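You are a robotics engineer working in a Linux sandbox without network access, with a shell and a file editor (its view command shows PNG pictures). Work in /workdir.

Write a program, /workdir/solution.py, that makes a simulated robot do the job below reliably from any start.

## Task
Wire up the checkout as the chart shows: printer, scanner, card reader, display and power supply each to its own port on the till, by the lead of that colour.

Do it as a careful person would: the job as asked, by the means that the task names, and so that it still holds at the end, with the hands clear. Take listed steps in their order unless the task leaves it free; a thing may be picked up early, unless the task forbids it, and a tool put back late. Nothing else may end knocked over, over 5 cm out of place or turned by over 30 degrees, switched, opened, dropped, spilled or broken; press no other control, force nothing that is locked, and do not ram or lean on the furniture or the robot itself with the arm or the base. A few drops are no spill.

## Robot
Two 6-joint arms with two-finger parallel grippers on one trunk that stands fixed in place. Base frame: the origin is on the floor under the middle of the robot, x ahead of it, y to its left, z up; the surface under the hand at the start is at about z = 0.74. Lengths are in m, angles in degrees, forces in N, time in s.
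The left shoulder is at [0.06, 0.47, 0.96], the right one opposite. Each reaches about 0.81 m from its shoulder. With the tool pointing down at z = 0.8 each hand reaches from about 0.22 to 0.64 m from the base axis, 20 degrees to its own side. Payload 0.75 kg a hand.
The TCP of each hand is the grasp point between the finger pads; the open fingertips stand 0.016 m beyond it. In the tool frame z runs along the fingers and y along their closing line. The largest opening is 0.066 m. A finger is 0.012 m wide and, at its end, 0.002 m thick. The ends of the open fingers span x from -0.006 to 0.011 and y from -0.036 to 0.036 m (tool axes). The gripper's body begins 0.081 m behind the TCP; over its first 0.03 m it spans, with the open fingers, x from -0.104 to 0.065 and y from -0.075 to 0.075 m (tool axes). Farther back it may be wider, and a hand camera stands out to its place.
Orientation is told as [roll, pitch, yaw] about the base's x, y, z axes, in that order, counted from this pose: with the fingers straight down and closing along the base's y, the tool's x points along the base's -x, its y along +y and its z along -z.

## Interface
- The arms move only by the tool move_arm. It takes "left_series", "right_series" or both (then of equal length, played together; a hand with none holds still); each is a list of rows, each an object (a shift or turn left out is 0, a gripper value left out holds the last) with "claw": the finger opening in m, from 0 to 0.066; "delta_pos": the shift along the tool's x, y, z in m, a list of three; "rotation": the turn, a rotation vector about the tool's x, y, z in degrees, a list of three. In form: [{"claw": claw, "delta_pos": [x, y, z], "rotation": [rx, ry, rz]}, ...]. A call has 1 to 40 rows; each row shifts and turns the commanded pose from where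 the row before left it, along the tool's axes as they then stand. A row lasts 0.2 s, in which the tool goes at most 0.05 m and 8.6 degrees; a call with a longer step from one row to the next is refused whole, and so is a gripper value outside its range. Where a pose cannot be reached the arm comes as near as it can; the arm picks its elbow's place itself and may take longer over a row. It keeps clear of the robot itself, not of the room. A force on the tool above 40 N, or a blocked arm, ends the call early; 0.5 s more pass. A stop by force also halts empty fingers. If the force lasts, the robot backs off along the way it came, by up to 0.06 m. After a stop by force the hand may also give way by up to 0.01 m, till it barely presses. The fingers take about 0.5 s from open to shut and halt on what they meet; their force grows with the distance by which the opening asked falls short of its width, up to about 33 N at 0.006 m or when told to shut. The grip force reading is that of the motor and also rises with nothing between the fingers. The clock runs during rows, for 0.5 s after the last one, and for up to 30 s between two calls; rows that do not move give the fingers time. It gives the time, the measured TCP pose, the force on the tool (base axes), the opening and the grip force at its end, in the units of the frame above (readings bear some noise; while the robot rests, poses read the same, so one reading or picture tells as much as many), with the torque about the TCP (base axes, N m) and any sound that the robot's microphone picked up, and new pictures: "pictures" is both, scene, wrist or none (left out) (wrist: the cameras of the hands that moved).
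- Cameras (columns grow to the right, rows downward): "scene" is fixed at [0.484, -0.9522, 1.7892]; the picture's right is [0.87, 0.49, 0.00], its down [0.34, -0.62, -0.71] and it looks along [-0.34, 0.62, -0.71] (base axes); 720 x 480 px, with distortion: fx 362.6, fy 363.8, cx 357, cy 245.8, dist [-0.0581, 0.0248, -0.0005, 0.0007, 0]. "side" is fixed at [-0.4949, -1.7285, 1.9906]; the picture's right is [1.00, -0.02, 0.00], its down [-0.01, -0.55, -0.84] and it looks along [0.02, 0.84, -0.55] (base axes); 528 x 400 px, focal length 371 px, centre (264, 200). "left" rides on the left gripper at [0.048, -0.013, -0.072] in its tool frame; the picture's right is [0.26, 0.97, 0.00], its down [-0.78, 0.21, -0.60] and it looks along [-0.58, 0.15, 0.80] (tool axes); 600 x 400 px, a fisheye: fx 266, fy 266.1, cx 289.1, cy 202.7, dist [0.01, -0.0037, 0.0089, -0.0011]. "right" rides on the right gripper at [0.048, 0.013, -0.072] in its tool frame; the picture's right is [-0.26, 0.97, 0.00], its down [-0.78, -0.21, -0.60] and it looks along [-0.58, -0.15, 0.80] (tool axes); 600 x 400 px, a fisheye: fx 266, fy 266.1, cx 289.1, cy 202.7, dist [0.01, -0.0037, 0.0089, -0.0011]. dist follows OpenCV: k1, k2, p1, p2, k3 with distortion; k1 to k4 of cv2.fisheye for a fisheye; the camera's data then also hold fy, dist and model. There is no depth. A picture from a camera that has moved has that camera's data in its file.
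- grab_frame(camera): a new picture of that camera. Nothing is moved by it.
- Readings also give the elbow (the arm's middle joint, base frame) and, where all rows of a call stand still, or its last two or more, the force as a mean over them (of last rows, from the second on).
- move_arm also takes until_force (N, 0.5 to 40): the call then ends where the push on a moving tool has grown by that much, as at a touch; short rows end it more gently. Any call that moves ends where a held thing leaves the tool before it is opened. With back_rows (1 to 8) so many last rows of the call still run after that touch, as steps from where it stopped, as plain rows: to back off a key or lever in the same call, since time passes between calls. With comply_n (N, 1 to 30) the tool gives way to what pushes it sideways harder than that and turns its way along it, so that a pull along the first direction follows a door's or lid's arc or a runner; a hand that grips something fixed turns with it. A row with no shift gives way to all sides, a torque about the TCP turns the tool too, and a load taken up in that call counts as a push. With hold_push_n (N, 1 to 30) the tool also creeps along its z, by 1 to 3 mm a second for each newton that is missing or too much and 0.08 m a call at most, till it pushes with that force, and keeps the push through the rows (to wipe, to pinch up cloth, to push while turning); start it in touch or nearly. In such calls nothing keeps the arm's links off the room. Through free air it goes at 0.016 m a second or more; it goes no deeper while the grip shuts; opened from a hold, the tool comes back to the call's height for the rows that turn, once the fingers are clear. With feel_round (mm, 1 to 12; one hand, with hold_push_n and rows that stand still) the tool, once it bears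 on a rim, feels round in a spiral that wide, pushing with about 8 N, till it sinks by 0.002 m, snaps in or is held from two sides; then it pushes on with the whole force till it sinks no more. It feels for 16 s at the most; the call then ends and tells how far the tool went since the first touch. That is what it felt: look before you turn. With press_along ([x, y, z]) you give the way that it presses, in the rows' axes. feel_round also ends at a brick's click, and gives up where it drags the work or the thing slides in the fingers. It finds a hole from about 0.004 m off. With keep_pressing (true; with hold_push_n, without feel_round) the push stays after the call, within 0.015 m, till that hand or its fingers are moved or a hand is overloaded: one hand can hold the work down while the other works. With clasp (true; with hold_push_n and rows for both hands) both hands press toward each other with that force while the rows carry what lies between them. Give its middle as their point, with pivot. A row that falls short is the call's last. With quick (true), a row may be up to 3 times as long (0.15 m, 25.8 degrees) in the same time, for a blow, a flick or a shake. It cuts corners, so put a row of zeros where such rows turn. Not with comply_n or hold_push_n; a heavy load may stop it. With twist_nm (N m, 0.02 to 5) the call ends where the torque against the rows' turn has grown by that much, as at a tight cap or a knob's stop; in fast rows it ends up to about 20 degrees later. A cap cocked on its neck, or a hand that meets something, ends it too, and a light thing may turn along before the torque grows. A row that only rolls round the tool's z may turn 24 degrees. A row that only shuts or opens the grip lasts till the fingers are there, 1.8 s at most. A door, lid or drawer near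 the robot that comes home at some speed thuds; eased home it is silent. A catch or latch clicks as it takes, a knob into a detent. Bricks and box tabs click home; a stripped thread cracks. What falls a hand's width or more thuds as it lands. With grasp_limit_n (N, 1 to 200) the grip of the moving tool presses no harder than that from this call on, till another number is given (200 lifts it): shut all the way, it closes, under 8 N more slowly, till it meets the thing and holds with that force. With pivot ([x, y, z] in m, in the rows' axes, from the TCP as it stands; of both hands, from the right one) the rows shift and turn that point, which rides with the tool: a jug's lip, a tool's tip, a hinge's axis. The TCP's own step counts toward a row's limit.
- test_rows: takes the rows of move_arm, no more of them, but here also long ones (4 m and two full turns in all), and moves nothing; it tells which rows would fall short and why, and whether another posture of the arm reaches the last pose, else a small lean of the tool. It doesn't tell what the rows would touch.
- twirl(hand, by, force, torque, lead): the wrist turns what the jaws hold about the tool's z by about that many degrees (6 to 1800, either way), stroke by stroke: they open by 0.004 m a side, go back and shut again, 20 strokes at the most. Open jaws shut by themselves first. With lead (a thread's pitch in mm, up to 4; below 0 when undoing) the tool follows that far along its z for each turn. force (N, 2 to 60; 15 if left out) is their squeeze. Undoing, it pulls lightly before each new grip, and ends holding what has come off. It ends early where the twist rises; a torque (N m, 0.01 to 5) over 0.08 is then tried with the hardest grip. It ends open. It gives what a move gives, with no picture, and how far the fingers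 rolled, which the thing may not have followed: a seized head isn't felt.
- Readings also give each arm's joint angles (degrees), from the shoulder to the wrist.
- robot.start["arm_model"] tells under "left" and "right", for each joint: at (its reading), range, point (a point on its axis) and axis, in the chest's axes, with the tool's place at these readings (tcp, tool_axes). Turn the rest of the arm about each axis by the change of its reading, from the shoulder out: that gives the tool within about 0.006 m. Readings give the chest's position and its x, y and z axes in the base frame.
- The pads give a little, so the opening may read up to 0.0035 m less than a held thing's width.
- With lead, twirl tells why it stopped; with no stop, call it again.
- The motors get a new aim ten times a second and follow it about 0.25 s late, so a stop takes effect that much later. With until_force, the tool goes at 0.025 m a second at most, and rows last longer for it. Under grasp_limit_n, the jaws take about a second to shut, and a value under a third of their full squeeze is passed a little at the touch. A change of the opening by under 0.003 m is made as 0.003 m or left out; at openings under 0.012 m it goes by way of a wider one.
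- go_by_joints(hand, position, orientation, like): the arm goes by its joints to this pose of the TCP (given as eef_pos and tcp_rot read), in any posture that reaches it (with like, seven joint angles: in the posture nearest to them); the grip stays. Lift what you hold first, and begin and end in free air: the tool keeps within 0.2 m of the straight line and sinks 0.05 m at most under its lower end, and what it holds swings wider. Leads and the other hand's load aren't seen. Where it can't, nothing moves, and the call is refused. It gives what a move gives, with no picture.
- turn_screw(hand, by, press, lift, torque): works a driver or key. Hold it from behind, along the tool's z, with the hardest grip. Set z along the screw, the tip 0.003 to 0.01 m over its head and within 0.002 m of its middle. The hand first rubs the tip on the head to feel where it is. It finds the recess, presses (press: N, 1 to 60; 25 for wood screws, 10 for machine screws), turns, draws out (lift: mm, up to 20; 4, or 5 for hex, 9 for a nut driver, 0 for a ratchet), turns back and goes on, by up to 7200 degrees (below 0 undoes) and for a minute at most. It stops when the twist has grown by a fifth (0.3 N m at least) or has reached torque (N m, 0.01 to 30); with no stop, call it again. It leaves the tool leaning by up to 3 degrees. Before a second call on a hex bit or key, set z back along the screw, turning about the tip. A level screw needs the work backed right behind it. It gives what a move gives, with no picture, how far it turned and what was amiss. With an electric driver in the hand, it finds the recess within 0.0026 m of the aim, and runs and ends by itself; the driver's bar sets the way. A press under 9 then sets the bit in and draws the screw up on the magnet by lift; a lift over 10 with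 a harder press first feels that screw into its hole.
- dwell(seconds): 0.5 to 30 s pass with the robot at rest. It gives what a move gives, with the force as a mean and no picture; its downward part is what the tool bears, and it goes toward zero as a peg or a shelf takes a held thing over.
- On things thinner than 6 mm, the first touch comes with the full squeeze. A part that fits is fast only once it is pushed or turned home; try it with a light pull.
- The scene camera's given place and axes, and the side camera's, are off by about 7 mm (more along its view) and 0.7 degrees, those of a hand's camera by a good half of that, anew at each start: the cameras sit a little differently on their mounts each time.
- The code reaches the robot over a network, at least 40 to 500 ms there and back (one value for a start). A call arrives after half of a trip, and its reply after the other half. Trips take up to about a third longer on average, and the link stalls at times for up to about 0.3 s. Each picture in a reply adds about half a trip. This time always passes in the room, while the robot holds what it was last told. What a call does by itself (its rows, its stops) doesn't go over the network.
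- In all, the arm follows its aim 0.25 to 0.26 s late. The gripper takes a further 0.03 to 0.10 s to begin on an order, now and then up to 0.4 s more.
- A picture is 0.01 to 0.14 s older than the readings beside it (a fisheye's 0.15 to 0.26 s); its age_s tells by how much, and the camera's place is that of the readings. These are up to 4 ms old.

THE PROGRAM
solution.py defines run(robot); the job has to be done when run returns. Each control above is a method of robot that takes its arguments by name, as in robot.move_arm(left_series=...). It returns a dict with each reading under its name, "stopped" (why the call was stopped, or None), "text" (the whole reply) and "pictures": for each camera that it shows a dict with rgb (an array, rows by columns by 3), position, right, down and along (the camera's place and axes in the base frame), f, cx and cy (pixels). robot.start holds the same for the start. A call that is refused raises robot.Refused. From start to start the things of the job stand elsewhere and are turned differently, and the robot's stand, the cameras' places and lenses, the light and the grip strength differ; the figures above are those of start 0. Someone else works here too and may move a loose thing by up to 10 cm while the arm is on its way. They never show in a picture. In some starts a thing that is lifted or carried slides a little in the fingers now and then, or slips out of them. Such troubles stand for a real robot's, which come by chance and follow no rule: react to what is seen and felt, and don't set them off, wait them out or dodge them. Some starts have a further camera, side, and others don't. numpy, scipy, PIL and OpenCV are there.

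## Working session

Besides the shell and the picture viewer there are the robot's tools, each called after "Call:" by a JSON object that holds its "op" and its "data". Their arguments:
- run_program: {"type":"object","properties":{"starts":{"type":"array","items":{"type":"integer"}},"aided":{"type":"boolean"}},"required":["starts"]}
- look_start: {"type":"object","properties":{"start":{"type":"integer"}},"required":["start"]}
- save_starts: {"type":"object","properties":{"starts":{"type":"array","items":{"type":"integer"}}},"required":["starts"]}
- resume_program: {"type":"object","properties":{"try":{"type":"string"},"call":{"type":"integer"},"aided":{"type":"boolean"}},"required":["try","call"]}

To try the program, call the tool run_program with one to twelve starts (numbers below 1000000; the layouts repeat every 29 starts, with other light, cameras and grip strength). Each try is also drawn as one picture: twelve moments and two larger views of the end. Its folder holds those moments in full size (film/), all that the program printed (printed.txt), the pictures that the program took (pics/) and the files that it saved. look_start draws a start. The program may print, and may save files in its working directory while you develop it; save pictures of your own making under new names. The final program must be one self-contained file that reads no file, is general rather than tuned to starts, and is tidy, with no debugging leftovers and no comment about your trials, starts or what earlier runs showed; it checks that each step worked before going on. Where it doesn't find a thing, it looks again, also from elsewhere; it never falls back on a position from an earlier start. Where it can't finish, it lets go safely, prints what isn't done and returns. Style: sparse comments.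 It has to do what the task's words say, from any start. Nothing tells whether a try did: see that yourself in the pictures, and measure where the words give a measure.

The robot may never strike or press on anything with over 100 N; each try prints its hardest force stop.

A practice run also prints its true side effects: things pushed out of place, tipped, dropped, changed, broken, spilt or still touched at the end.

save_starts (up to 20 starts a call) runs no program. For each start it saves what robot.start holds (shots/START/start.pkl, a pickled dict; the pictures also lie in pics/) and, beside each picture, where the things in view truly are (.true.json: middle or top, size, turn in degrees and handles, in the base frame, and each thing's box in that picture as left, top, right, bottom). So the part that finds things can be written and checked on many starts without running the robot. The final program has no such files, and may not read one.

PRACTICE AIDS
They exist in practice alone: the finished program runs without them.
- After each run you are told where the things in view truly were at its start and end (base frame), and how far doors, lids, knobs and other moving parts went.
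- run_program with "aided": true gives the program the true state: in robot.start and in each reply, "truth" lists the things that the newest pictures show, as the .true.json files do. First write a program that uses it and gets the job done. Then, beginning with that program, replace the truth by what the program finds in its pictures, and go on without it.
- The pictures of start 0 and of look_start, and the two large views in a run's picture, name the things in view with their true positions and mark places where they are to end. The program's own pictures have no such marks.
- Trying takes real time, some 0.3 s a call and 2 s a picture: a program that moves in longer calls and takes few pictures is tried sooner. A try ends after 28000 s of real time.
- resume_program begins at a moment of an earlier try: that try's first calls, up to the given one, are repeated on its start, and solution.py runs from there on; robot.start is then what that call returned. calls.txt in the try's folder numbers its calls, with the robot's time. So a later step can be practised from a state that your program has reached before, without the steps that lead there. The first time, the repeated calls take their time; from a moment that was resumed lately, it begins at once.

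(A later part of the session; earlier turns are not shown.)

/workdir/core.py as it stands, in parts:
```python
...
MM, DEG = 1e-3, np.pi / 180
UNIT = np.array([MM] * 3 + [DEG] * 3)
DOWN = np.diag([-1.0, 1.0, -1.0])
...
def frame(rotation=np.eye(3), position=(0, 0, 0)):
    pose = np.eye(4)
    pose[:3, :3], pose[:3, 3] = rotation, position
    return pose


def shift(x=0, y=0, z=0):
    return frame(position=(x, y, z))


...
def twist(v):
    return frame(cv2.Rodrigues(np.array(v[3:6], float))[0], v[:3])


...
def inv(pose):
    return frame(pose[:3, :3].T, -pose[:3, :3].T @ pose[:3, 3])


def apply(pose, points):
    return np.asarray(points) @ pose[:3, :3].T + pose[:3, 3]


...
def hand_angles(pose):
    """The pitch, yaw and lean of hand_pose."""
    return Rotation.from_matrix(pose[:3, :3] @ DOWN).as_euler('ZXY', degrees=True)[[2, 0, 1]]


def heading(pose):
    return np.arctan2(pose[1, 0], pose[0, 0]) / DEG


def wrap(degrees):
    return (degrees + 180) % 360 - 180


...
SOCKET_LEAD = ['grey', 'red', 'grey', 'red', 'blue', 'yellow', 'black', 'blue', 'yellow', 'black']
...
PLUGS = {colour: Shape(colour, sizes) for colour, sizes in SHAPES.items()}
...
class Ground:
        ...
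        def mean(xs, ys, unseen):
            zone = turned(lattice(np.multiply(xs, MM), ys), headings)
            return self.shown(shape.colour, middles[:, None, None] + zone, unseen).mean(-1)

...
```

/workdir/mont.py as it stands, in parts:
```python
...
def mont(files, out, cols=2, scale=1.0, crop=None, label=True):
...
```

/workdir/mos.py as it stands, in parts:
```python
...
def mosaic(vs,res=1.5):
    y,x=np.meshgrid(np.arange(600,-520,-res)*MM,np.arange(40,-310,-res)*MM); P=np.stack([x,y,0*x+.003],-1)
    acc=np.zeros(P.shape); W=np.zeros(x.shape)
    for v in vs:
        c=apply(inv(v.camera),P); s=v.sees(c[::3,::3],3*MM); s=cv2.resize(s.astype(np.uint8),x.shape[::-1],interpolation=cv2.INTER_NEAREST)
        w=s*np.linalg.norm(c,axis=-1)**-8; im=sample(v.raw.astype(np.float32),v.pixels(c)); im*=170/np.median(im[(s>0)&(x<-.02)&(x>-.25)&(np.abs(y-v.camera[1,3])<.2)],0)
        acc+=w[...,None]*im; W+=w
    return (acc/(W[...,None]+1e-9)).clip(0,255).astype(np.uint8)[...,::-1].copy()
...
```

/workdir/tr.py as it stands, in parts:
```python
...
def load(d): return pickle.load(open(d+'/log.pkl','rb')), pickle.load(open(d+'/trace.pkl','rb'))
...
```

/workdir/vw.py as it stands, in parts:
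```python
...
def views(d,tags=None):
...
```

```bash
cd /workdir && cat > p1.py <<'E'
import pickle,sys,glob,numpy as np
from core import *
rows=[]
for d in sorted(sum((glob.glob(a) for a in sys.argv[1:]),[])):
    T=pickle.load(open(d+'/trace.pkl','rb')); cur=[]; H=[]
    for t in T:
        if t[0]=='plan': k=t[1]; arm=t[3][0]
        if t[0]=='replan': arm=t[2][0]; pitch=t[1][0]
        if t[0]=='view' and t[1]=='hand': H.append(t[8])
        if t[0]=='step' and t[1]=='p': cur.append((t[5][0],*t[4]))
        if t[0]=='seated' or (t[0]=='view' and t[1]=='stuck'):
            rows.append((k,d[-3:],arm,pitch,t[0]=='seated',np.array(cur),H[-2:])); cur=[]
for k,d,arm,pitch,ok,c,H in sorted(rows,key=lambda r:(SOCKET_LEAD[r[0]],r[0],not r[4])):
    if not len(c): print(k,d,ok,'-'); continue
    print(k,d,arm,pitch,'ok' if ok else 'XX',f'H{H[0]:.0f},{H[1]:.0f}',' '.join(f'{x:.1f}' for x in c[:,1]),f'|y{c[np.abs(c[:,2]).argmax(),2]:.1f} z{c[:,3].min():.1f},{c[:,3].max():.1f}')
E
python p1.py 'runs/018*'
```

```text
6 100 l -20 ok H16,12 3.0 4.3 4.8 5.4 8.4 |y-0.3 z0.0,0.2
6 101 r -25 ok H17,11 2.9 3.4 3.5 4.7 5.1 6.3 8.7 |y0.4 z-0.4,0.0
6 102 r -35 ok H14,7 1.9 2.2 2.5 3.6 4.0 5.0 5.6 7.7 9.5 |y1.0 z-0.8,-0.5
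6 103 r -25 ok H11,9 1.6 2.2 2.9 3.5 4.7 5.2 6.2 9.4 |y0.9 z-0.5,-0.2
6 111 l -15 ok H21,17 1.4 1.7 3.2 4.4 5.2 8.5 |y-0.6 z0.2,0.6
6 t93 r -20 ok H15,10 2.3 2.9 3.3 4.5 4.9 5.5 8.1 |y1.3 z-0.3,0.3
6 t94 r -25 ok H13,10 2.4 2.8 3.7 4.1 5.3 6.5 10.1 |y0.3 z-0.4,0.1
6 t95 r -40 ok H11,7 1.9 2.8 3.7 4.8 5.6 7.7 9.9 |y-0.7 z-1.0,-0.1
6 t96 l -20 ok H17,14 2.4 4.0 4.0 4.0 4.8 5.2 6.7 8.9 9.2 10.8 |y-0.7 z-1.5,-0.8
6 t97 r -25 ok H16,10 2.0 2.3 3.1 4.1 4.6 5.4 5.8 8.6 |y0.3 z0.2,0.5
6 t98 r -35 ok H12,8 2.1 2.4 3.4 4.1 4.8 5.4 5.7 6.3 9.3 |y2.0 z-0.6,0.4
6 t99 r -25 ok H16,10 2.9 3.8 5.0 5.5 9.2 |y0.9 z0.5,0.7
9 100 r -15 ok H19,16 2.3 2.7 3.2 4.1 5.0 5.8 8.7 |y-0.4 z-0.8,0.2
9 101 r -15 ok H19,16 2.4 2.9 3.9 5.0 5.3 7.2 9.5 |y0.2 z-0.3,-0.1
9 102 r -10 ok H19,13 2.0 2.0 2.2 3.3 4.2 5.7 7.2 9.5 |y1.0 z-0.3,0.2
9 103 r -10 ok H21,13 2.4 3.1 3.7 4.8 5.4 6.5 8.4 |y0.4 z-0.1,0.2
9 111 r -35 ok H10,6 3.2 3.5 4.0 4.9 6.5 8.0 10.0 |y0.6 z0.5,0.8
9 t93 r -15 ok H18,13 2.0 2.2 2.5 2.7 3.3 4.0 4.5 5.2 9.1 |y0.5 z-0.6,0.4
9 t94 r -10 ok H22,14 2.1 3.0 3.5 4.4 5.3 8.6 |y0.3 z-0.2,-0.0
9 t95 r -10 ok H19,16 1.6 2.0 2.4 2.6 3.4 4.0 4.9 6.6 9.4 |y-0.4 z0.2,0.6
9 t96 r -15 ok H20,16 1.5 2.0 2.2 3.3 4.4 5.2 8.4 |y0.5 z-0.2,0.2
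9 t97 r -10 ok H19,13 3.5 3.6 4.2 4.8 7.1 9.6 |y0.4 z-0.6,-0.4
9 t98 r -10 ok H20,15 2.7 3.5 3.9 4.7 5.1 5.7 5.9 9.5 |y0.3 z-1.3,-1.0
9 t99 r -10 ok H18,13 2.7 3.0 3.4 3.8 4.2 5.2 7.8 |y-0.3 z-0.4,0.1
4 100 l -15 ok H23,24 2.3 2.6 5.3 5.6 6.4 7.5 7.6 11.4 |y0.3 z-1.7,-0.6
4 101 l -25 ok H24,22 0.9 1.0 1.1 1.2 1.1 5.8 9.3 12.3 |y1.1 z-0.9,0.5
4 102 l -25 ok H26,22 1.8 2.3 3.7 5.1 7.1 7.9 8.2 10.3 12.8 |y-0.5 z-0.1,0.1
4 103 r -35 ok H22,20 1.5 2.8 4.4 5.4 5.7 8.2 11.8 |y0.6 z-1.3,-0.3
4 111 l -25 ok H24,25 1.8 2.6 3.6 5.7 7.2 8.9 12.2 |y-0.6 z-0.3,-0.0
4 t93 r -25 ok H22,22 1.0 2.3 2.6 4.9 6.2 7.1 8.6 11.9 |y1.2 z-0.2,0.1
4 t94 r -35 ok H23,21 2.7 3.3 4.6 6.6 8.7 9.2 11.1 12.6 |y0.3 z-0.8,-0.3
4 t96 l -15 ok H28,26 1.4 2.3 2.8 5.5 6.6 7.8 8.0 12.0 |y0.3 z-0.4,-0.1
4 t97 l -15 ok H28,26 1.9 2.0 2.0 3.2 4.2 6.1 7.3 8.6 11.0 |y-1.5 z-0.7,-0.2
4 t98 r -20 ok H23,23 2.2 3.2 5.0 6.8 7.0 7.8 9.5 10.0 10.9 12.9 |y1.9 z-1.0,-0.5
4 t99 r -20 ok H26,25 2.9 2.7 4.4 6.0 6.2 6.5 7.7 9.8 11.9 |y1.6 z-0.5,0.3
7 100 r -20 ok H21,25 1.8 2.7 3.8 6.4 7.8 9.3 12.0 |y-0.7 z-0.7,-0.4
7 101 r -15 ok H28,25 1.7 2.1 2.8 4.5 6.0 7.5 8.3 8.8 11.8 |y0.2 z-0.6,-0.3
7 102 r -25 ok H22,23 1.4 2.0 2.6 3.0 5.4 6.6 7.7 8.0 12.2 |y0.9 z-0.4,-0.3
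7 103 r -25 ok H23,21 2.7 3.6 6.1 6.8 7.8 9.6 11.9 |y0.7 z0.2,0.4
7 111 r -25 ok H25,25 0.1 0.1 0.3 4.4 5.0 5.8 9.2 12.2 |y0.6 z-1.7,0.2
7 t93 r -25 ok H21,21 2.8 3.4 5.5 6.6 7.4 7.9 12.2 |y0.6 z-0.5,-0.2
7 t94 r -15 ok H28,29 2.6 2.9 4.3 6.6 8.1 9.2 12.3 |y0.5 z-1.1,-0.8
7 t96 r -25 ok H23,26 2.2 2.9 3.3 5.7 7.3 8.4 11.7 |y0.6 z-0.8,-0.7
7 t97 r -25 ok H25,22 2.4 4.7 5.7 6.2 6.8 9.2 11.5 |y-0.2 z-0.9,-0.4
7 t98 r -25 ok H23,21 2.5 2.9 3.3 5.7 7.3 8.6 12.1 |y1.0 z-1.0,-0.5
7 t99 r -25 ok H21,22 1.6 2.4 2.7 4.3 5.6 6.2 6.9 8.2 10.5 |y0.9 z-0.4,0.6
0 100 l -15 ok H21,23 1.5 2.0 2.9 3.0 3.6 5.0 5.1 7.2 10.3 |y0.5 z-1.3,0.8
0 101 l -15 ok H25,23 1.8 2.4 3.5 4.0 6.1 8.6 |y0.3 z0.1,0.6
0 102 l -15 ok H18,14 2.9 2.8 3.0 3.9 4.3 4.7 5.2 5.7 8.8 |y-1.0 z-0.4,0.7
0 103 l -15 ok H20,14 1.9 2.7 2.9 3.5 4.5 5.3 8.0 |y0.5 z-0.3,0.1
0 111 l -15 ok H23,21 1.5 1.8 2.0 2.1 3.3 4.7 7.3 |y-0.3 z0.6,0.7
0 t93 l -15 ok H21,19 1.8 2.1 3.2 3.4 5.1 6.8 9.1 |y-0.9 z0.1,0.3
0 t94 l -10 ok H21,20 1.7 1.9 2.9 4.1 6.7 8.4 |y-0.3 z0.1,0.4
0 t95 l -15 ok H25,23 2.1 2.2 2.3 2.9 3.3 3.8 6.3 8.8 |y-0.5 z-0.8,0.0
0 t96 l -15 ok H27,23 2.1 2.3 2.5 3.5 4.6 6.4 9.1 |y-0.6 z0.0,0.3
0 t97 l -15 ok H22,19 1.1 1.6 1.8 1.9 2.6 3.5 3.9 5.6 8.1 |y-0.9 z0.4,0.7
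0 t98 l -15 ok H18,14 1.9 2.9 3.3 3.8 4.6 6.2 8.7 |y-1.1 z0.1,0.3
2 100 l -40 ok H15,18 -0.4 0.3 1.0 1.5 1.6 1.9 2.0 6.6 8.7 |y-1.2 z-1.0,0.8
2 101 l -30 ok H17,20 0.4 1.0 1.3 1.5 1.8 1.9 2.1 7.7 |y1.3 z-1.4,0.4
2 102 l -25 ok H21,18 1.0 2.0 2.6 2.9 3.8 5.5 7.8 9.7 |y-0.4 z-0.0,0.3
2 103 l -15 ok H19,16 0.5 0.9 2.6 4.0 5.3 7.6 9.8 |y-1.2 z-0.3,-0.1
2 111 l -20 ok H24,18 0.6 0.8 1.5 1.9 2.1 3.0 4.1 5.7 8.7 |y-0.6 z-1.1,-0.0
2 t93 l -10 ok H20,19 2.2 2.9 3.3 3.4 3.3 3.4 3.4 9.3 |y-0.5 z-0.3,0.6
2 t94 l -30 ok H20,19 1.0 1.7 2.6 2.9 3.1 3.4 5.0 8.8 |y1.1 z-0.1,0.7
2 t95 l -25 ok H20,19 1.3 1.6 2.1 3.4 3.7 5.2 7.3 8.9 |y-0.9 z-0.1,0.4
2 t96 l -10 ok H24,25 0.7 1.8 2.3 3.4 4.2 6.6 9.0 |y-1.1 z-0.1,0.3
2 t97 l -25 ok H18,14 2.4 2.5 3.0 3.1 3.1 3.3 3.3 3.3 3.5 3.7 4.1 7.5 9.5 |y-1.3 z-0.2,1.7
2 t98 l -25 ok H19,16 1.1 2.3 2.8 3.9 4.1 4.7 6.2 8.9 |y-1.2 z-0.3,0.1
2 103 l -30 XX H13,12 1.2 1.4 1.4 1.5 1.8 2.2 2.4 4.5 10.8 21.6 |y-1.0 z-0.7,9.2
2 103 l -30 XX H9,6 5.5 14.9 22.6 23.9 24.1 24.1 24.3 24.6 |y8.0 z-0.1,2.0
2 103 l -30 XX H6,4 8.2 19.5 23.5 24.2 24.5 24.6 24.7 24.9 25.1 |y7.4 z-2.2,0.7
2 103 l -30 XX H4,5 8.3 18.8 24.6 24.8 25.0 25.2 25.2 25.4 25.5 |y7.6 z0.8,3.0
1 100 l -20 ok H26,22 1.3 1.4 2.4 2.7 3.6 5.0 7.2 9.5 |y0.5 z-0.7,0.5
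1 101 l -20 ok H22,22 1.5 1.9 2.3 3.2 4.4 6.1 9.2 |y0.9 z-0.5,-0.1
1 102 l -25 ok H21,17 2.9 3.1 3.2 3.4 3.7 3.9 4.2 9.5 |y-0.8 z-0.0,1.2
1 103 l -25 ok H24,21 0.7 0.8 1.0 3.3 4.5 6.5 9.5 |y1.0 z0.1,0.5
1 111 l -15 ok H28,27 2.1 2.3 3.0 4.4 5.5 8.6 |y0.2 z-0.4,-0.2
1 t93 l -20 ok H22,20 1.6 2.5 2.7 2.8 3.0 3.0 3.2 3.5 3.9 5.9 10.3 |y-1.0 z-1.4,1.4
1 t94 l -20 ok H22,22 1.7 1.4 2.6 3.2 3.6 4.7 6.8 9.9 |y0.6 z-0.1,0.3
1 t95 l -25 ok H25,23 0.8 1.3 1.9 2.5 3.2 3.7 4.5 7.2 9.3 |y-1.0 z0.0,0.4
1 t96 l -20 ok H26,24 2.3 2.5 3.0 3.7 4.2 5.6 5.8 7.3 10.4 |y0.5 z-1.0,0.7
1 t97 l -25 ok H23,19 3.4 3.5 3.5 3.6 3.7 3.8 3.6 3.6 3.6 3.6 7.1 9.6 |y-1.1 z-0.6,1.0
1 t98 l -25 ok H25,21 1.8 2.4 2.9 3.8 4.8 5.6 5.7 7.4 9.8 |y-0.9 z-0.7,-0.3
3 100 l -25 ok H23,24 0.6 1.3 1.7 2.1 3.5 4.2 5.5 9.1 |y-1.2 z-0.7,-0.1
3 101 l -25 ok H20,25 0.2 0.5 0.3 2.9 4.5 6.0 8.8 |y-1.3 z-0.1,0.2
3 102 l -35 ok H18,19 0.8 1.0 2.9 4.8 6.6 9.4 |y-1.0 z0.2,0.5
3 103 l -25 ok H25,23 0.6 0.8 0.9 3.4 5.7 9.2 |y-1.3 z-0.2,0.2
3 111 l -25 ok H23,20 1.1 1.6 1.7 2.4 3.8 5.1 8.0 |y-0.5 z0.0,0.3
3 t93 l -25 ok H23,22 1.2 1.4 1.5 3.9 4.9 8.3 |y-1.4 z0.1,0.3
3 t94 l -40 ok H17,17 -0.0 0.0 0.1 0.2 2.8 4.3 7.7 |y-1.2 z0.3,0.5
3 t95 l -25 ok H23,25 1.0 1.5 2.0 2.7 3.6 4.5 4.7 5.2 7.8 9.6 |y-1.1 z-1.6,1.5
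3 t96 l -25 ok H24,23 1.3 1.5 1.8 2.9 3.8 4.0 4.3 5.1 5.4 5.7 9.6 |y-1.0 z-0.3,0.0
3 t97 l -25 ok H24,23 1.2 1.3 2.8 3.0 3.9 5.3 5.5 9.6 |y-1.6 z-0.0,0.3
3 t98 l -25 ok H19,22 0.3 0.6 0.6 3.3 4.2 6.1 8.3 |y-2.1 z-0.9,-0.2
5 100 l -25 ok H22,21 0.8 1.4 2.0 2.8 3.0 4.2 5.7 5.9 9.7 |y0.7 z-1.0,0.3
5 101 l -30 ok H26,26 1.5 1.7 2.7 3.9 3.9 4.2 5.6 6.1 10.3 |y-1.2 z-1.6,-0.9
5 102 l -30 ok H19,22 0.6 0.7 1.5 2.5 2.6 2.6 2.6 2.8 2.9 3.1 3.2 3.7 3.8 9.0 |y-0.9 z-0.5,0.0
5 103 r -25 ok H21,24 0.7 0.8 1.7 2.6 3.9 4.9 5.7 9.0 |y1.6 z-1.0,-0.5
5 111 l -35 ok H17,19 0.3 0.4 0.4 2.0 2.1 2.2 2.3 2.5 2.7 9.5 |y-1.3 z-1.0,1.8
5 t93 r -25 ok H20,22 0.6 0.8 1.1 2.6 3.5 3.7 3.9 4.1 5.3 8.6 |y1.4 z-0.4,-0.1
5 t94 l -25 ok H22,26 0.5 0.5 0.7 3.3 4.4 6.3 9.1 |y-1.2 z-0.7,-0.3
5 t95 l -30 ok H22,24 0.8 0.9 0.7 3.1 3.2 5.6 5.6 5.7 9.3 |y-1.2 z-1.4,-0.1
5 t96 l -25 ok H20,24 0.8 1.0 1.2 2.6 3.5 4.3 7.9 8.9 |y-1.0 z-1.1,-0.7
5 t97 l -35 ok H22,24 0.7 0.7 2.2 2.7 3.6 4.1 7.6 |y-1.6 z0.1,0.4
5 t98 r -10 ok H25,24 6.5 6.6 6.7 6.8 6.8 6.9 6.9 7.0 7.0 7.2 7.3 9.5 |y2.1 z-1.1,-0.5
5 t98 r -10 XX H26,26 1.2 1.4 2.5 2.7 3.8 4.1 4.1 4.4 4.8 6.5 6.7 6.6 6.7 6.7 |y2.4 z-0.8,-0.4
5 t98 r -10 XX H22,25 1.5 2.4 2.6 3.2 4.3 4.5 4.8 7.1 7.2 7.3 7.4 |y2.4 z-1.2,-0.7
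5 t99 l -35 XX H14,17 0.2 0.2 0.3 0.3 0.5 1.3 |y-1.5 z-3.6,0.3
5 t99 l -35 XX H16,19 0.5 1.0 1.5 2.3 2.3 2.3 2.5 2.6 2.5 2.7 2.7 2.9 |y-1.0 z-1.7,-0.9
8 100 r -40 ok H16,20 1.7 1.8 2.6 3.6 3.9 6.8 9.6 |y0.4 z-0.6,-0.3
8 101 r -40 ok H19,20 1.3 2.3 3.1 4.3 4.7 5.2 7.0 9.5 |y1.1 z-0.6,-0.0
8 102 r -25 ok H20,22 1.1 2.0 2.1 2.7 3.5 4.9 5.1 7.2 9.4 |y0.8 z-0.6,-0.2
8 103 r -25 ok H21,21 2.2 2.4 3.7 4.0 4.9 6.6 9.0 |y0.9 z-0.4,-0.3
8 111 r -25 ok H24,22 1.0 1.8 2.3 2.5 3.6 5.2 5.4 7.8 |y1.3 z-0.1,0.2
8 t93 r -25 ok H18,20 1.4 1.8 2.6 3.4 4.2 4.5 4.8 8.0 |y1.0 z-0.4,0.1
8 t94 r -40 ok H18,18 2.3 2.6 3.2 4.0 5.5 5.8 7.5 10.0 |y0.8 z-0.9,-0.5
8 t95 r -30 ok H22,23 1.3 1.7 3.2 4.5 4.8 5.0 6.9 9.1 |y-1.0 z-1.1,-0.5
8 t96 r -25 ok H22,22 1.3 2.1 2.5 3.8 4.6 5.9 6.2 6.2 8.4 10.5 |y2.3 z-0.5,-0.1
8 t97 r -40 ok H12,12 1.0 1.2 1.3 1.3 1.6 2.1 2.3 2.7 2.9 3.1 9.4 |y1.7 z-1.2,2.7
8 t98 r -25 ok H20,21 1.8 1.9 2.4 2.4 2.6 2.7 3.3 8.0 9.9 |y1.4 z-1.8,-0.2
```

```bash
cd /workdir && cat i1.py | head -40; python - <<'E'
import pickle
L=pickle.load(open('runs/018_start97/log.pkl','rb'))
print([t for t in L[-10][2].get('truth',[])][:3] or [t for t in L[-9][2].get('truth',[])][:3] )
print(L[300][2]['text'][:900])
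E
```

```text
from an13c import *
import glob
def attempts(d):
    L,T=load(d); cal=[t for t in T if t[0]=='cal'][0]; row=true_row(cal[1]); A=[]; cur=None; hands=[]
    def tp(i,k):
        c=SOCKET_LEAD[k]; best=None
        for t in L[i][2].get('truth',[]):
            if t['name']==c+' plug':
                p=apply(inv(row),t['centre']); dd=np.linalg.norm(p-[-.025,SOCKET_Y[k],.04])
                if dd<.03: best=(p-[0,SOCKET_Y[k],.04])*1000,wrap((t['yaw']+90+90)%180-90),t['tilt']-90
        return best
    for t in T:
        if t[0]=='plan': k=t[1]; hold=t[2]; arm=t[3]; roll=0
        if t[0]=='replan': hold=t[1]; arm=t[2]; roll=roll_of(PLUGS['red'],t[4])
        if t[0]=='view' and t[1]=='hand': hands.append(t)
        if t[0]=='opening': op=(t[1]-t[2])*1000
        if t[0]=='step' and t[1]=='p':
            if cur is None:
                cur=dict(d=d,k=k,hold=hold,arm=arm,roll=roll,hand=hands[-1],P=[],pre=tp(hands[-1][3],k),op=op,out='?',post=None); A.append(cur)
            cur['P'].append((t[4],t[5],t[3],t[7],t[2]))
        if t[0]=='seated' and cur: cur['out']='OK'; cur=None
        if t[0]=='view' and t[1]=='stuck' and cur: cur['out']='x'; cur['post']=tp(t[3],k); cur['i']=t[3]; cur=None
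        if t[0]=='trouble': cur=None
    return A
if __name__=='__main__':
  want=sys.argv[1]
  for d in sorted(sum((glob.glob(a) for a in sys.argv[2:]),[])):
    last=None
    for a in attempts(d):
        if str(a['k']) not in want: continue
        h=a['hand']; held=h[7]; e=Rotation.from_matrix(DOWN@held[:3,:3]).as_euler('YZX',degrees=True)
        P=a['P']; dep=[p[0][0] for p in P]; f=[p[1][0] for p in P]
        at=lambda F: np.interp(F,f,dep) if max(f)>=F-.1 else np.nan
        fm=lambda x: '-' if x is None else f'y{x[1]:.0f} t{x[2]:.0f}'
        print(d[-2:],f"#{P[0][4]:<4}",a['k'],a['arm'][0],f"{a['hold'][0]},{a['hold'][1]:.0f},{a['hold'][3]*1000:.0f}".ljust(10),f"r{a['roll']:<3.0f} o{a['op']:.1f}",'held',e.round(0),(apply(held,[-.015,0,0])*1000).round(0),'pre',fm(a['pre']),'off',P[0][0].round(1),' '.join(f'{at(F):.1f}' for F in (9,15,21,27)),a['out'],f'{f[-1]:.0f}',fm(a['post']) if a['out']=='x' else '')
[{'name': 'grey lead', 'centre': [0.396, 0.227, 0.775], 'corners': [[0.361, 0.12, 0.801], [0.456, 0.13, 0.783], [0.457, 0.385, 0.78], [0.409, 0.367, 0.778]], 'top_z': 0.813}, {'name': 'grey plug', 'centre': [0.479, 0.385, 0.78], 'size': [0.017, 0.01, 0.049], 'yaw': -90.0, 'tilt': 90, 'foot_top_z': [0.775, 0.785]}, {'name': 'grey plug', 'centre': [0.479, 0.13, 0.781], 'size': [0.017, 0.01, 0.049], 'yaw': -90.0, 'tilt': 86, 'foot_top_z': [0.775, 0.788]}]
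time_s: 447.1
left_eef_pos: [0.4438, -0.0061, 0.7962]
left_tcp_rot: [6.4, -37.0, -6.5]
left_wrist_force: [-2.7, 4.5, 0.0]
left_moment: [-0.11, -0.05, -0.12]
left_opening: 0.0198
left_finger_force: 32.5
left_joint angles: [61.5, 55.0, 0.0, 60.3, -42.2, 55.4, 79.0]
left_elbow: [0.193, 0.224, 1.083]
right_eef_pos: [0.3021, -0.4003, 0.9827]
right_tcp_rot: [-1.6, -1.4, 3.3]
right_wrist_force: [0.3, -0.4, 0.0]
right_moment: [0.01, -0.01, -0.02]
right_opening: 0.066
right_finger_force: 0.1
right_joint angles: [17.5, -18.8, 0.0, 124.4, -1.9, 73.5, 14.7]
right_elbow: [0.022, -0.482, 1.263]
left joints allow a turn about the tool's z of: [250.0, -90.0]
chest position: [-0.0, 0.0001, 0.96]
chest axes: [[1.0, 0.0, 0.0], [0.0, 1.0, 0.0], [0.0, 0.0, 1.0]]
```

```bash
cd /workdir && cat > p2.py <<'E'
import pickle,sys,glob,numpy as np
from core import *
rows=[]
def true_row(r):
    x=min((.395,.445,.495,.545),key=lambda v:abs(v-r[0,3])); y=round((r[1,3]+.01)/.05)*.05-.01
    return shift(x,y,.74)
for d in sorted(sum((glob.glob(a) for a in sys.argv[1:]),[])):
    T=pickle.load(open(d+'/trace.pkl','rb')); L=pickle.load(open(d+'/log.pkl','rb')); cur=[]; cal=[t for t in T if t[0]=='cal'][0]; row=true_row(cal[1])
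    for t in T:
        if t[0]=='plan': k=t[1]; arm=t[3][0]
        if t[0]=='replan': arm=t[2][0]; pitch=t[1][0]
        if t[0]=='view' and t[1]=='hand': h=t
        if t[0]=='align': al=t
        if t[0]=='step' and t[1]=='p': cur.append((t[5][0],*t[4]))
        if t[0]=='seated' or (t[0]=='view' and t[1]=='stuck'):
            c=np.array(cur); cur=[]
            if not len(c): continue
            sh=PLUGS[SOCKET_LEAD[k]]; mount=cal[2][h[2]=='right'][2]
            est=h[4]@inv(mount)@twist(al[1]*UNIT)@h[7]
            ec=apply(est,[(sh.nose-sh.length-sh.relief)/2,0,0])
            tr=[q for q in L[h[3]][2]['truth'] if q['name']==sh.colour+' plug' and np.linalg.norm(apply(inv(row),q['centre'])-ec)<.02]
            if not tr: continue
            q=tr[0]; e=(apply(inv(row),q['centre'])-ec)*1000
            dip=-np.arcsin(est[2,0])/DEG
            at=lambda f: np.interp(f,c[:,0],c[:,1])
            tight=sh.nose/MM-6
            stall=c[-1,0]>17.5 and at(18)<tight+1.0 and at(18)-at(9)<1
            rows.append((stall,k,d[-3:],arm,pitch,t[0]=='seated',e,dip,q['tilt']-90,heading(est),wrap((q['yaw']+180)%180-90) if 0 else (q['yaw']+90+90)%180-90,c,h[8]))
np.set_printoptions(precision=1,suppress=True)
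for stall,k,d,arm,pitch,ok,e,dip,tilt,hd,yaw,c,H in rows:
    if stall or not ok: print(k,d,arm,pitch,ok,'err',e,f'dip {dip:.1f} true {tilt} yaw {hd:.1f} true {yaw} H{H:.0f} z0 {c[0,3]:.1f} zend {c[-1,3]:.1f} y0 {c[0,2]:.1f} {c[-1,2]:.1f}')
for col in PLUGS:
  R=[r for r in rows if SOCKET_LEAD[r[1]]==col and not r[0] and r[5]]
  E=np.array([[*r[6],r[7],r[8],r[9],r[10],r[11][0,3],r[11][-1,3],r[11][0,2],r[11][-1,2]] for r in R]); print(col,len(R),E.mean(0),E.std(0))
E
python p2.py 'runs/018*'
```

```text
2 100 l -40 True err [ 1.3 -0.2 -1.2] dip 0.4 true -1 yaw 0.3 true 1.0 H18 z0 -1.0 zend 0.8 y0 -1.2 0.7
2 101 l -30 True err [ 0.2 -0.5 -0.8] dip 0.1 true 0 yaw 0.1 true 1.0 H20 z0 -1.1 zend 0.4 y0 -0.9 1.3
5 102 l -30 True err [0.1 0.2 0.1] dip 0.0 true 1 yaw 0.1 true 0.0 H22 z0 -0.5 zend -0.1 y0 -0.8 -0.8
2 103 l -30 False err [-0.7 -1.1  0.5] dip 0.1 true 2 yaw 0.1 true -2.0 H12 z0 -0.2 zend 9.2 y0 -1.0 0.3
2 103 l -30 False err [-17.5   0.2   4.7] dip 12.2 true -51 yaw 0.2 true 0.0 H6 z0 -0.1 zend 0.0 y0 3.7 5.2
2 103 l -30 False err [-17.8  -0.2   1.1] dip -0.1 true -39 yaw -0.2 true 0.0 H4 z0 -0.3 zend -1.9 y0 2.3 2.4
2 103 l -30 False err [-18.8  -0.5   1.5] dip 0.7 true -42 yaw 0.0 true 0.0 H5 z0 0.8 zend 0.9 y0 1.9 2.5
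5 111 l -35 True err [ 0.5 -0.3 -0.1] dip 0.9 true 0 yaw -0.0 true -1.0 H19 z0 -0.6 zend 1.8 y0 -1.3 -0.1
1 t93 l -20 True err [-0.3 -0.   0. ] dip -0.1 true 0 yaw 0.1 true 1.0 H20 z0 -1.3 zend 1.4 y0 -1.0 0.5
2 t93 l -10 True err [ 0.4 -0.5 -0.7] dip 2.0 true -1 yaw -0.0 true 0.0 H19 z0 -0.3 zend 0.6 y0 -0.5 0.3
1 t97 l -25 True err [-0.8  0.5 -0.1] dip -0.5 true 0 yaw 0.3 true 2.0 H19 z0 -0.0 zend 0.9 y0 -0.5 -1.0
2 t97 l -25 True err [-1.1 -0.5  0. ] dip 2.1 true -1 yaw 0.1 true 0.0 H14 z0 -0.1 zend 1.7 y0 0.3 -1.3
5 t98 r -10 False err [-0.9  0.1  0.8] dip -0.7 true -1 yaw -0.3 true -1.0 H26 z0 -0.4 zend -0.7 y0 1.5 2.4
5 t98 r -10 False err [-0.4 -0.6  1.2] dip 1.0 true -2 yaw 0.1 true 0.0 H25 z0 -0.7 zend -1.2 y0 1.3 2.4
8 t98 r -25 True err [ 0.   0.1 -0.4] dip 0.5 true -1 yaw -0.1 true -1.0 H21 z0 -1.3 zend -0.2 y0 0.8 0.9
5 t99 l -35 False err [-0.7 -0.5 -1.4] dip 0.4 true 0 yaw 0.2 true 1.0 H17 z0 -3.6 zend 0.3 y0 -1.2 -1.5
5 t99 l -35 False err [ 0.2  0.3 -0.2] dip 0.1 true 0 yaw -0.2 true 0.0 H19 z0 -0.9 zend -1.1 y0 -0.7 -1.0
grey 18 [ 0.  -0.2 -0.4  0.3 -0.3 -0.   0.2 -0.   0.2 -0.5 -0.1] [0.6 0.4 0.4 0.5 0.7 0.1 0.5 0.5 0.3 0.5 0.6]
red 20 [-0.1 -0.2 -0.1  0.1 -0.1  0.1  0.7 -0.1  0.2 -0.8  0.1] [0.5 0.3 0.4 0.4 0.7 0.1 0.6 0.5 0.5 0.6 0.8]
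blue 22 [ 0.3 -0.3 -0.4  0.1  1.   0.   0.3 -0.5 -0.3  0.2  0.4] [0.4 0.4 0.4 0.2 0.6 0.1 0.5 0.5 0.5 0.4 0.7]
yellow 19 [-0.4 -0.3 -0.1  0.3  0.3 -0.  -0.1 -0.5 -0.2  0.4  0.2] [0.4 0.3 0.4 0.7 1.1 0.2 0.5 0.4 0.8 1.1 0.8]
black 24 [-0.2 -0.2 -0.5  0.   0.6  0.  -2.9 -0.1 -0.1  0.2  0.3] [ 0.5  0.3  0.4  0.4  0.8  0.1 13.8  0.4  0.5  0.3  0.6]
```

```bash
cd /workdir && cat mos.py | head -30; cat > mos4.py <<'E'
from mos import *
# mosaics of the second survey
ims=[]
for d in sorted(sum((glob.glob(a) for a in sys.argv[1:]),[])):
    L,T=load(d); first=[t[8] for t in T if t[0]=='plan' and t[1]!=0][0]; last=max([t[8] for t in T if t[0]=='plan' and t[8]<first]+[0])
    idx=[t[3] for t in T if t[:2]==('view','down') and last<t[3]<first][-9:]
    im=mosaic([v for v in views(d,['down']) if v.i in idx])[:215,15:695]; cv2.putText(im,d.split('start')[-1],(5,20),0,.7,(0,0,255),2); ims.append(im)
mont(ims,'v/a.png',2)
E
python mos4.py 'runs/018*'
```

```text
from vw import *
import glob
def mosaic(vs,res=1.5):
    y,x=np.meshgrid(np.arange(600,-520,-res)*MM,np.arange(40,-310,-res)*MM); P=np.stack([x,y,0*x+.003],-1)
    acc=np.zeros(P.shape); W=np.zeros(x.shape)
    for v in vs:
        c=apply(inv(v.camera),P); s=v.sees(c[::3,::3],3*MM); s=cv2.resize(s.astype(np.uint8),x.shape[::-1],interpolation=cv2.INTER_NEAREST)
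        w=s*np.linalg.norm(c,axis=-1)**-8; im=sample(v.raw.astype(np.float32),v.pixels(c)); im*=170/np.median(im[(s>0)&(x<-.02)&(x>-.25)&(np.abs(y-v.camera[1,3])<.2)],0)
        acc+=w[...,None]*im; W+=w
    return (acc/(W[...,None]+1e-9)).clip(0,255).astype(np.uint8)[...,::-1].copy()
if __name__=='__main__':
    ims=[]
    for d in sys.argv[1:]:
        vs=list(views(d,['down']))
        for part in (vs[:7],vs[-7:]):
            im=mosaic(part); cv2.putText(im,d[-2:],(5,20),0,.7,(0,0,255),2); ims.append(im)
    mont(ims,'v/a.png',2)
```

View /workdir/v/a.png

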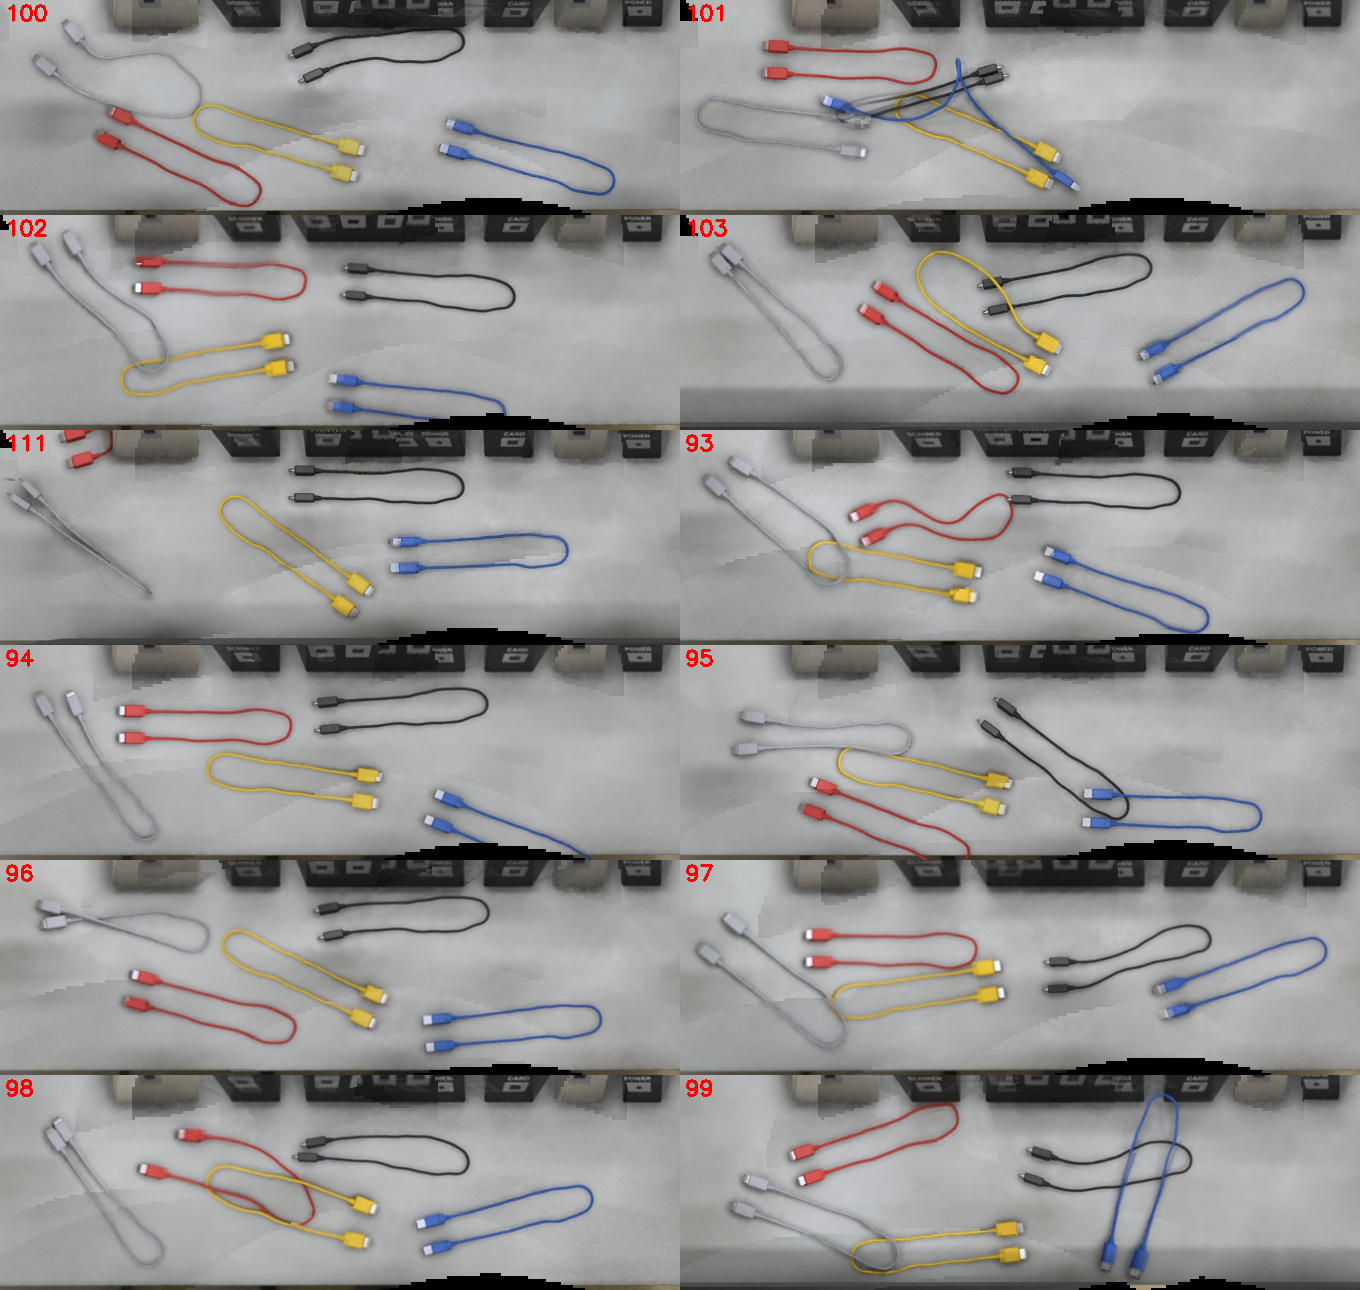

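```bash
cd /workdir && cat > cl.py <<'E'
import pickle,sys,numpy as np
from core import *
np.set_printoptions(precision=0,suppress=True,linewidth=200)
d,a,b=sys.argv[1:4]
L=pickle.load(open(d+'/log.pkl','rb')); T=pickle.load(open(d+'/trace.pkl','rb'))
row=[t for t in T if t[0]=='cal'][0][1]
for i in range(int(a),int(b)+1):
    n,k,o=L[i]
    name='left' if 'left_series' in k or k.get('hand')=='left' else 'right'
    turn=Rotation.from_euler('xyz',o[name+'_tcp_rot'],degrees=True).as_matrix(); p=inv(row)@frame(turn@DOWN,o[name+'_eef_pos'])
    extra=[l for l in o['text'].split('\n') if not l.startswith(('time_s','left_','right_','chest','left joints','right joints')) and 'picture' not in l]
    print(i,n[:4],name[0],len(k.get(name+'_series',[])),'p',p[:3,3]*1000,hand_angles(p),'F',np.array(o[name+'_wrist_force']),f"o{o[name+'_opening']*1000:.1f}",' '.join(extra)[:200])
E
python cl.py runs/018_start99 96 112; python cl.py runs/018_start99 303 311; python cl.py runs/018_start99 322 328;  python cl.py runs/018_start111 655 660
```

```text
96 move l 1 p [-35. -32.  22.] [-24.  -5.  -2.] F [0. 2. 1.] o2.9 
97 move l 6 p [-36. -31.  78.] [-24.  -5.  -2.] F [ 2. -5. -2.] o2.9 
98 move l 18 p [-135.  -20.  357.] [-24.  -8.  -1.] F [ 2. -7.  1.] o2.9 
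99 move l 1 p [-135.  -20.  357.] [-24.  -8.  -2.] F [-1.  3. -2.] o2.9 
100 move l 29 p [-127.  511.  364.] [-12. 164.  -1.] F [1. 0. 0.] o2.9 
101 move l 1 p [-127.  511.  364.] [-12. 164.  -1.] F [ 1.  0. -1.] o2.9 
102 move l 4 p [-145.  510.  331.] [-12. 164.  -0.] F [1. 0. 0.] o2.9 
103 move l 1 p [-145.  510.  331.] [-12. 164.  -0.] F [ 0.  0. -1.] o2.9 
104 move l 36 p [-165.  439.  247.] [-12. 164.   0.] F [1. 0. 2.] o2.9 left hand out of reach, approached as far as the arm can: row 10 (row 10: joint 6 at its end (1 is at the shoulder); short by 0.005 m and 0.0 degrees)
105 move l 1 p [-165.  438.  246.] [-12. 164.   0.] F [ 1. -0.  1.] o12.8 
106 move l 12 p [-111.  587.  456.] [-12. 161.   2.] F [-12. -21. -13.] o12.8 left hand out of reach, approached as far as the arm can: row 7 (row 7: joint 5 at its end (1 is at the shoulder); short by 0.024 m and 0.0 degrees)
107 move l 28 p [-110.  588.  458.] [-12. 161.   2.] F [-12. -20. -12.] o65.8 left hand out of reach, approached as far as the arm can: row 1 (row 1: joint 5 at its end (1 is at the shoulder); short by 0.044 m and 2.0 degrees)
108 go_b l 0 p [-106.  590.  449.] [-11. 154.   1.] F [-2. -0. -4.] o65.8 stops so far: 1, the hardest at 40 N stopped (left hand): the force on the tool passed its limit at 40 N (the readings are from after the stop); the commanded pose is now the measured one
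109 move l 2 p [-106.  590.  450.] [-11. 154.   1.] F [ 0. -0. -1.] o65.8 stops so far: 1, the hardest at 40 N
110 move l 3 p [-106.  590.  450.] [-11. 154.   1.] F [-1. -1. -1.] o65.8 stops so far: 1, the hardest at 40 N
111 go_b l 0 p [-106.  590.  450.] [-11. 154.   1.] F [3. 1. 2.] o65.8 stops so far: 1, the hardest at 40 N
112 move l 24 p [-138.  502.  141.] [ 0.  5. -0.] F [-2.  1.  1.] o65.8 stops so far: 1, the hardest at 40 N
303 move r 6 p [-216. -130.   50.] [-10.  95.  19.] F [1. 1. 0.] o42.0 stops so far: 1, the hardest at 40 N
304 move r 1 p [-217. -130.   50.] [-10.  95.  19.] F [ 2.  1. -1.] o42.0 stops so far: 1, the hardest at 40 N
305 move r 4 p [-218. -132.   43.] [-11.  94.  20.] F [ 0.  0. -1.] o42.0 stops so far: 1, the hardest at 40 N
306 move r 1 p [-218. -132.   43.] [-11.  94.  20.] F [ 1.  1. -0.] o24.0 stops so far: 1, the hardest at 40 N
307 move r 7 p [-223. -132.   27.] [-11.  94.  20.] F [1. 1. 0.] o24.0 stops so far: 1, the hardest at 40 N
308 move r 1 p [-221. -131.   29.] [-12.  94.  19.] F [1. 1. 0.] o0.0 stops so far: 1, the hardest at 40 N
309 move r 2 p [-220. -136.   32.] [-11.  94.  20.] F [ 1.  2. -3.] o0.0 stops so far: 1, the hardest at 40 N
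310 move r 1 p [-219. -135.   32.] [-11.  94.  20.] F [ 1.  3. -3.] o9.9 stops so far: 1, the hardest at 40 N
311 move r 6 p [-210. -141.   98.] [-11.  93.  20.] F [ 3.  2. -1.] o9.9 stops so far: 1, the hardest at 40 N
322 move r 5 p [-217. -129.   49.] [-25.  97.  21.] F [ 0.  1. -0.] o41.6 stops so far: 1, the hardest at 40 N
323 move r 1 p [-217. -130.   49.] [-25.  97.  21.] F [ 0.  0. -0.] o24.6 stops so far: 1, the hardest at 40 N
324 move r 7 p [-225. -129.   32.] [-25.  98.  21.] F [ 1. -0.  0.] o24.6 stops so far: 1, the hardest at 40 N
325 move r 1 p [-225. -129.   32.] [-25.  97.  21.] F [ 0. -0.  1.] o0.0 stops so far: 1, the hardest at 40 N
326 move r 2 p [-223. -131.   38.] [-25.  97.  22.] F [ 2.  2. -2.] o0.0 stops so far: 1, the hardest at 40 N
327 move r 1 p [-224. -132.   38.] [-25.  97.  22.] F [ 1.  1. -2.] o9.9 stops so far: 1, the hardest at 40 N
328 move r 6 p [-217. -145.  106.] [-24.  97.  23.] F [ 1. -1. -2.] o9.9 stops so far: 1, the hardest at 40 N
655 move l 1 p [-126.  287.   49.] [ -25. -108.   -4.] F [-1.  0.  1.] o42.2 
656 move l 4 p [-123.  292.   41.] [ -25. -108.   -4.] F [-2.  0.  1.] o42.2 
657 move l 1 p [-123.  292.   41.] [ -25. -108.   -4.] F [-0. -0. -1.] o21.1 
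658 move l 6 p [-122.  292.   34.] [ -26. -107.   -4.] F [0. 1. 6.] o21.5 stops so far: 1, the hardest at 41 N stopped in row 6 (left hand): the force on the tool passed its limit at 41 N (the readings are from after the stop); the commanded pose is now the measured one
659 move l 2 p [-123.  292.   34.] [ -26. -107.   -4.] F [ 0.  0. -0.] o21.1 stops so far: 1, the hardest at 41 N
660 move l 5 p [-119.  306.   62.] [ -26. -107.   -5.] F [-1.  0. -1.] o21.1 stops so far: 1, the hardest at 41 N
```

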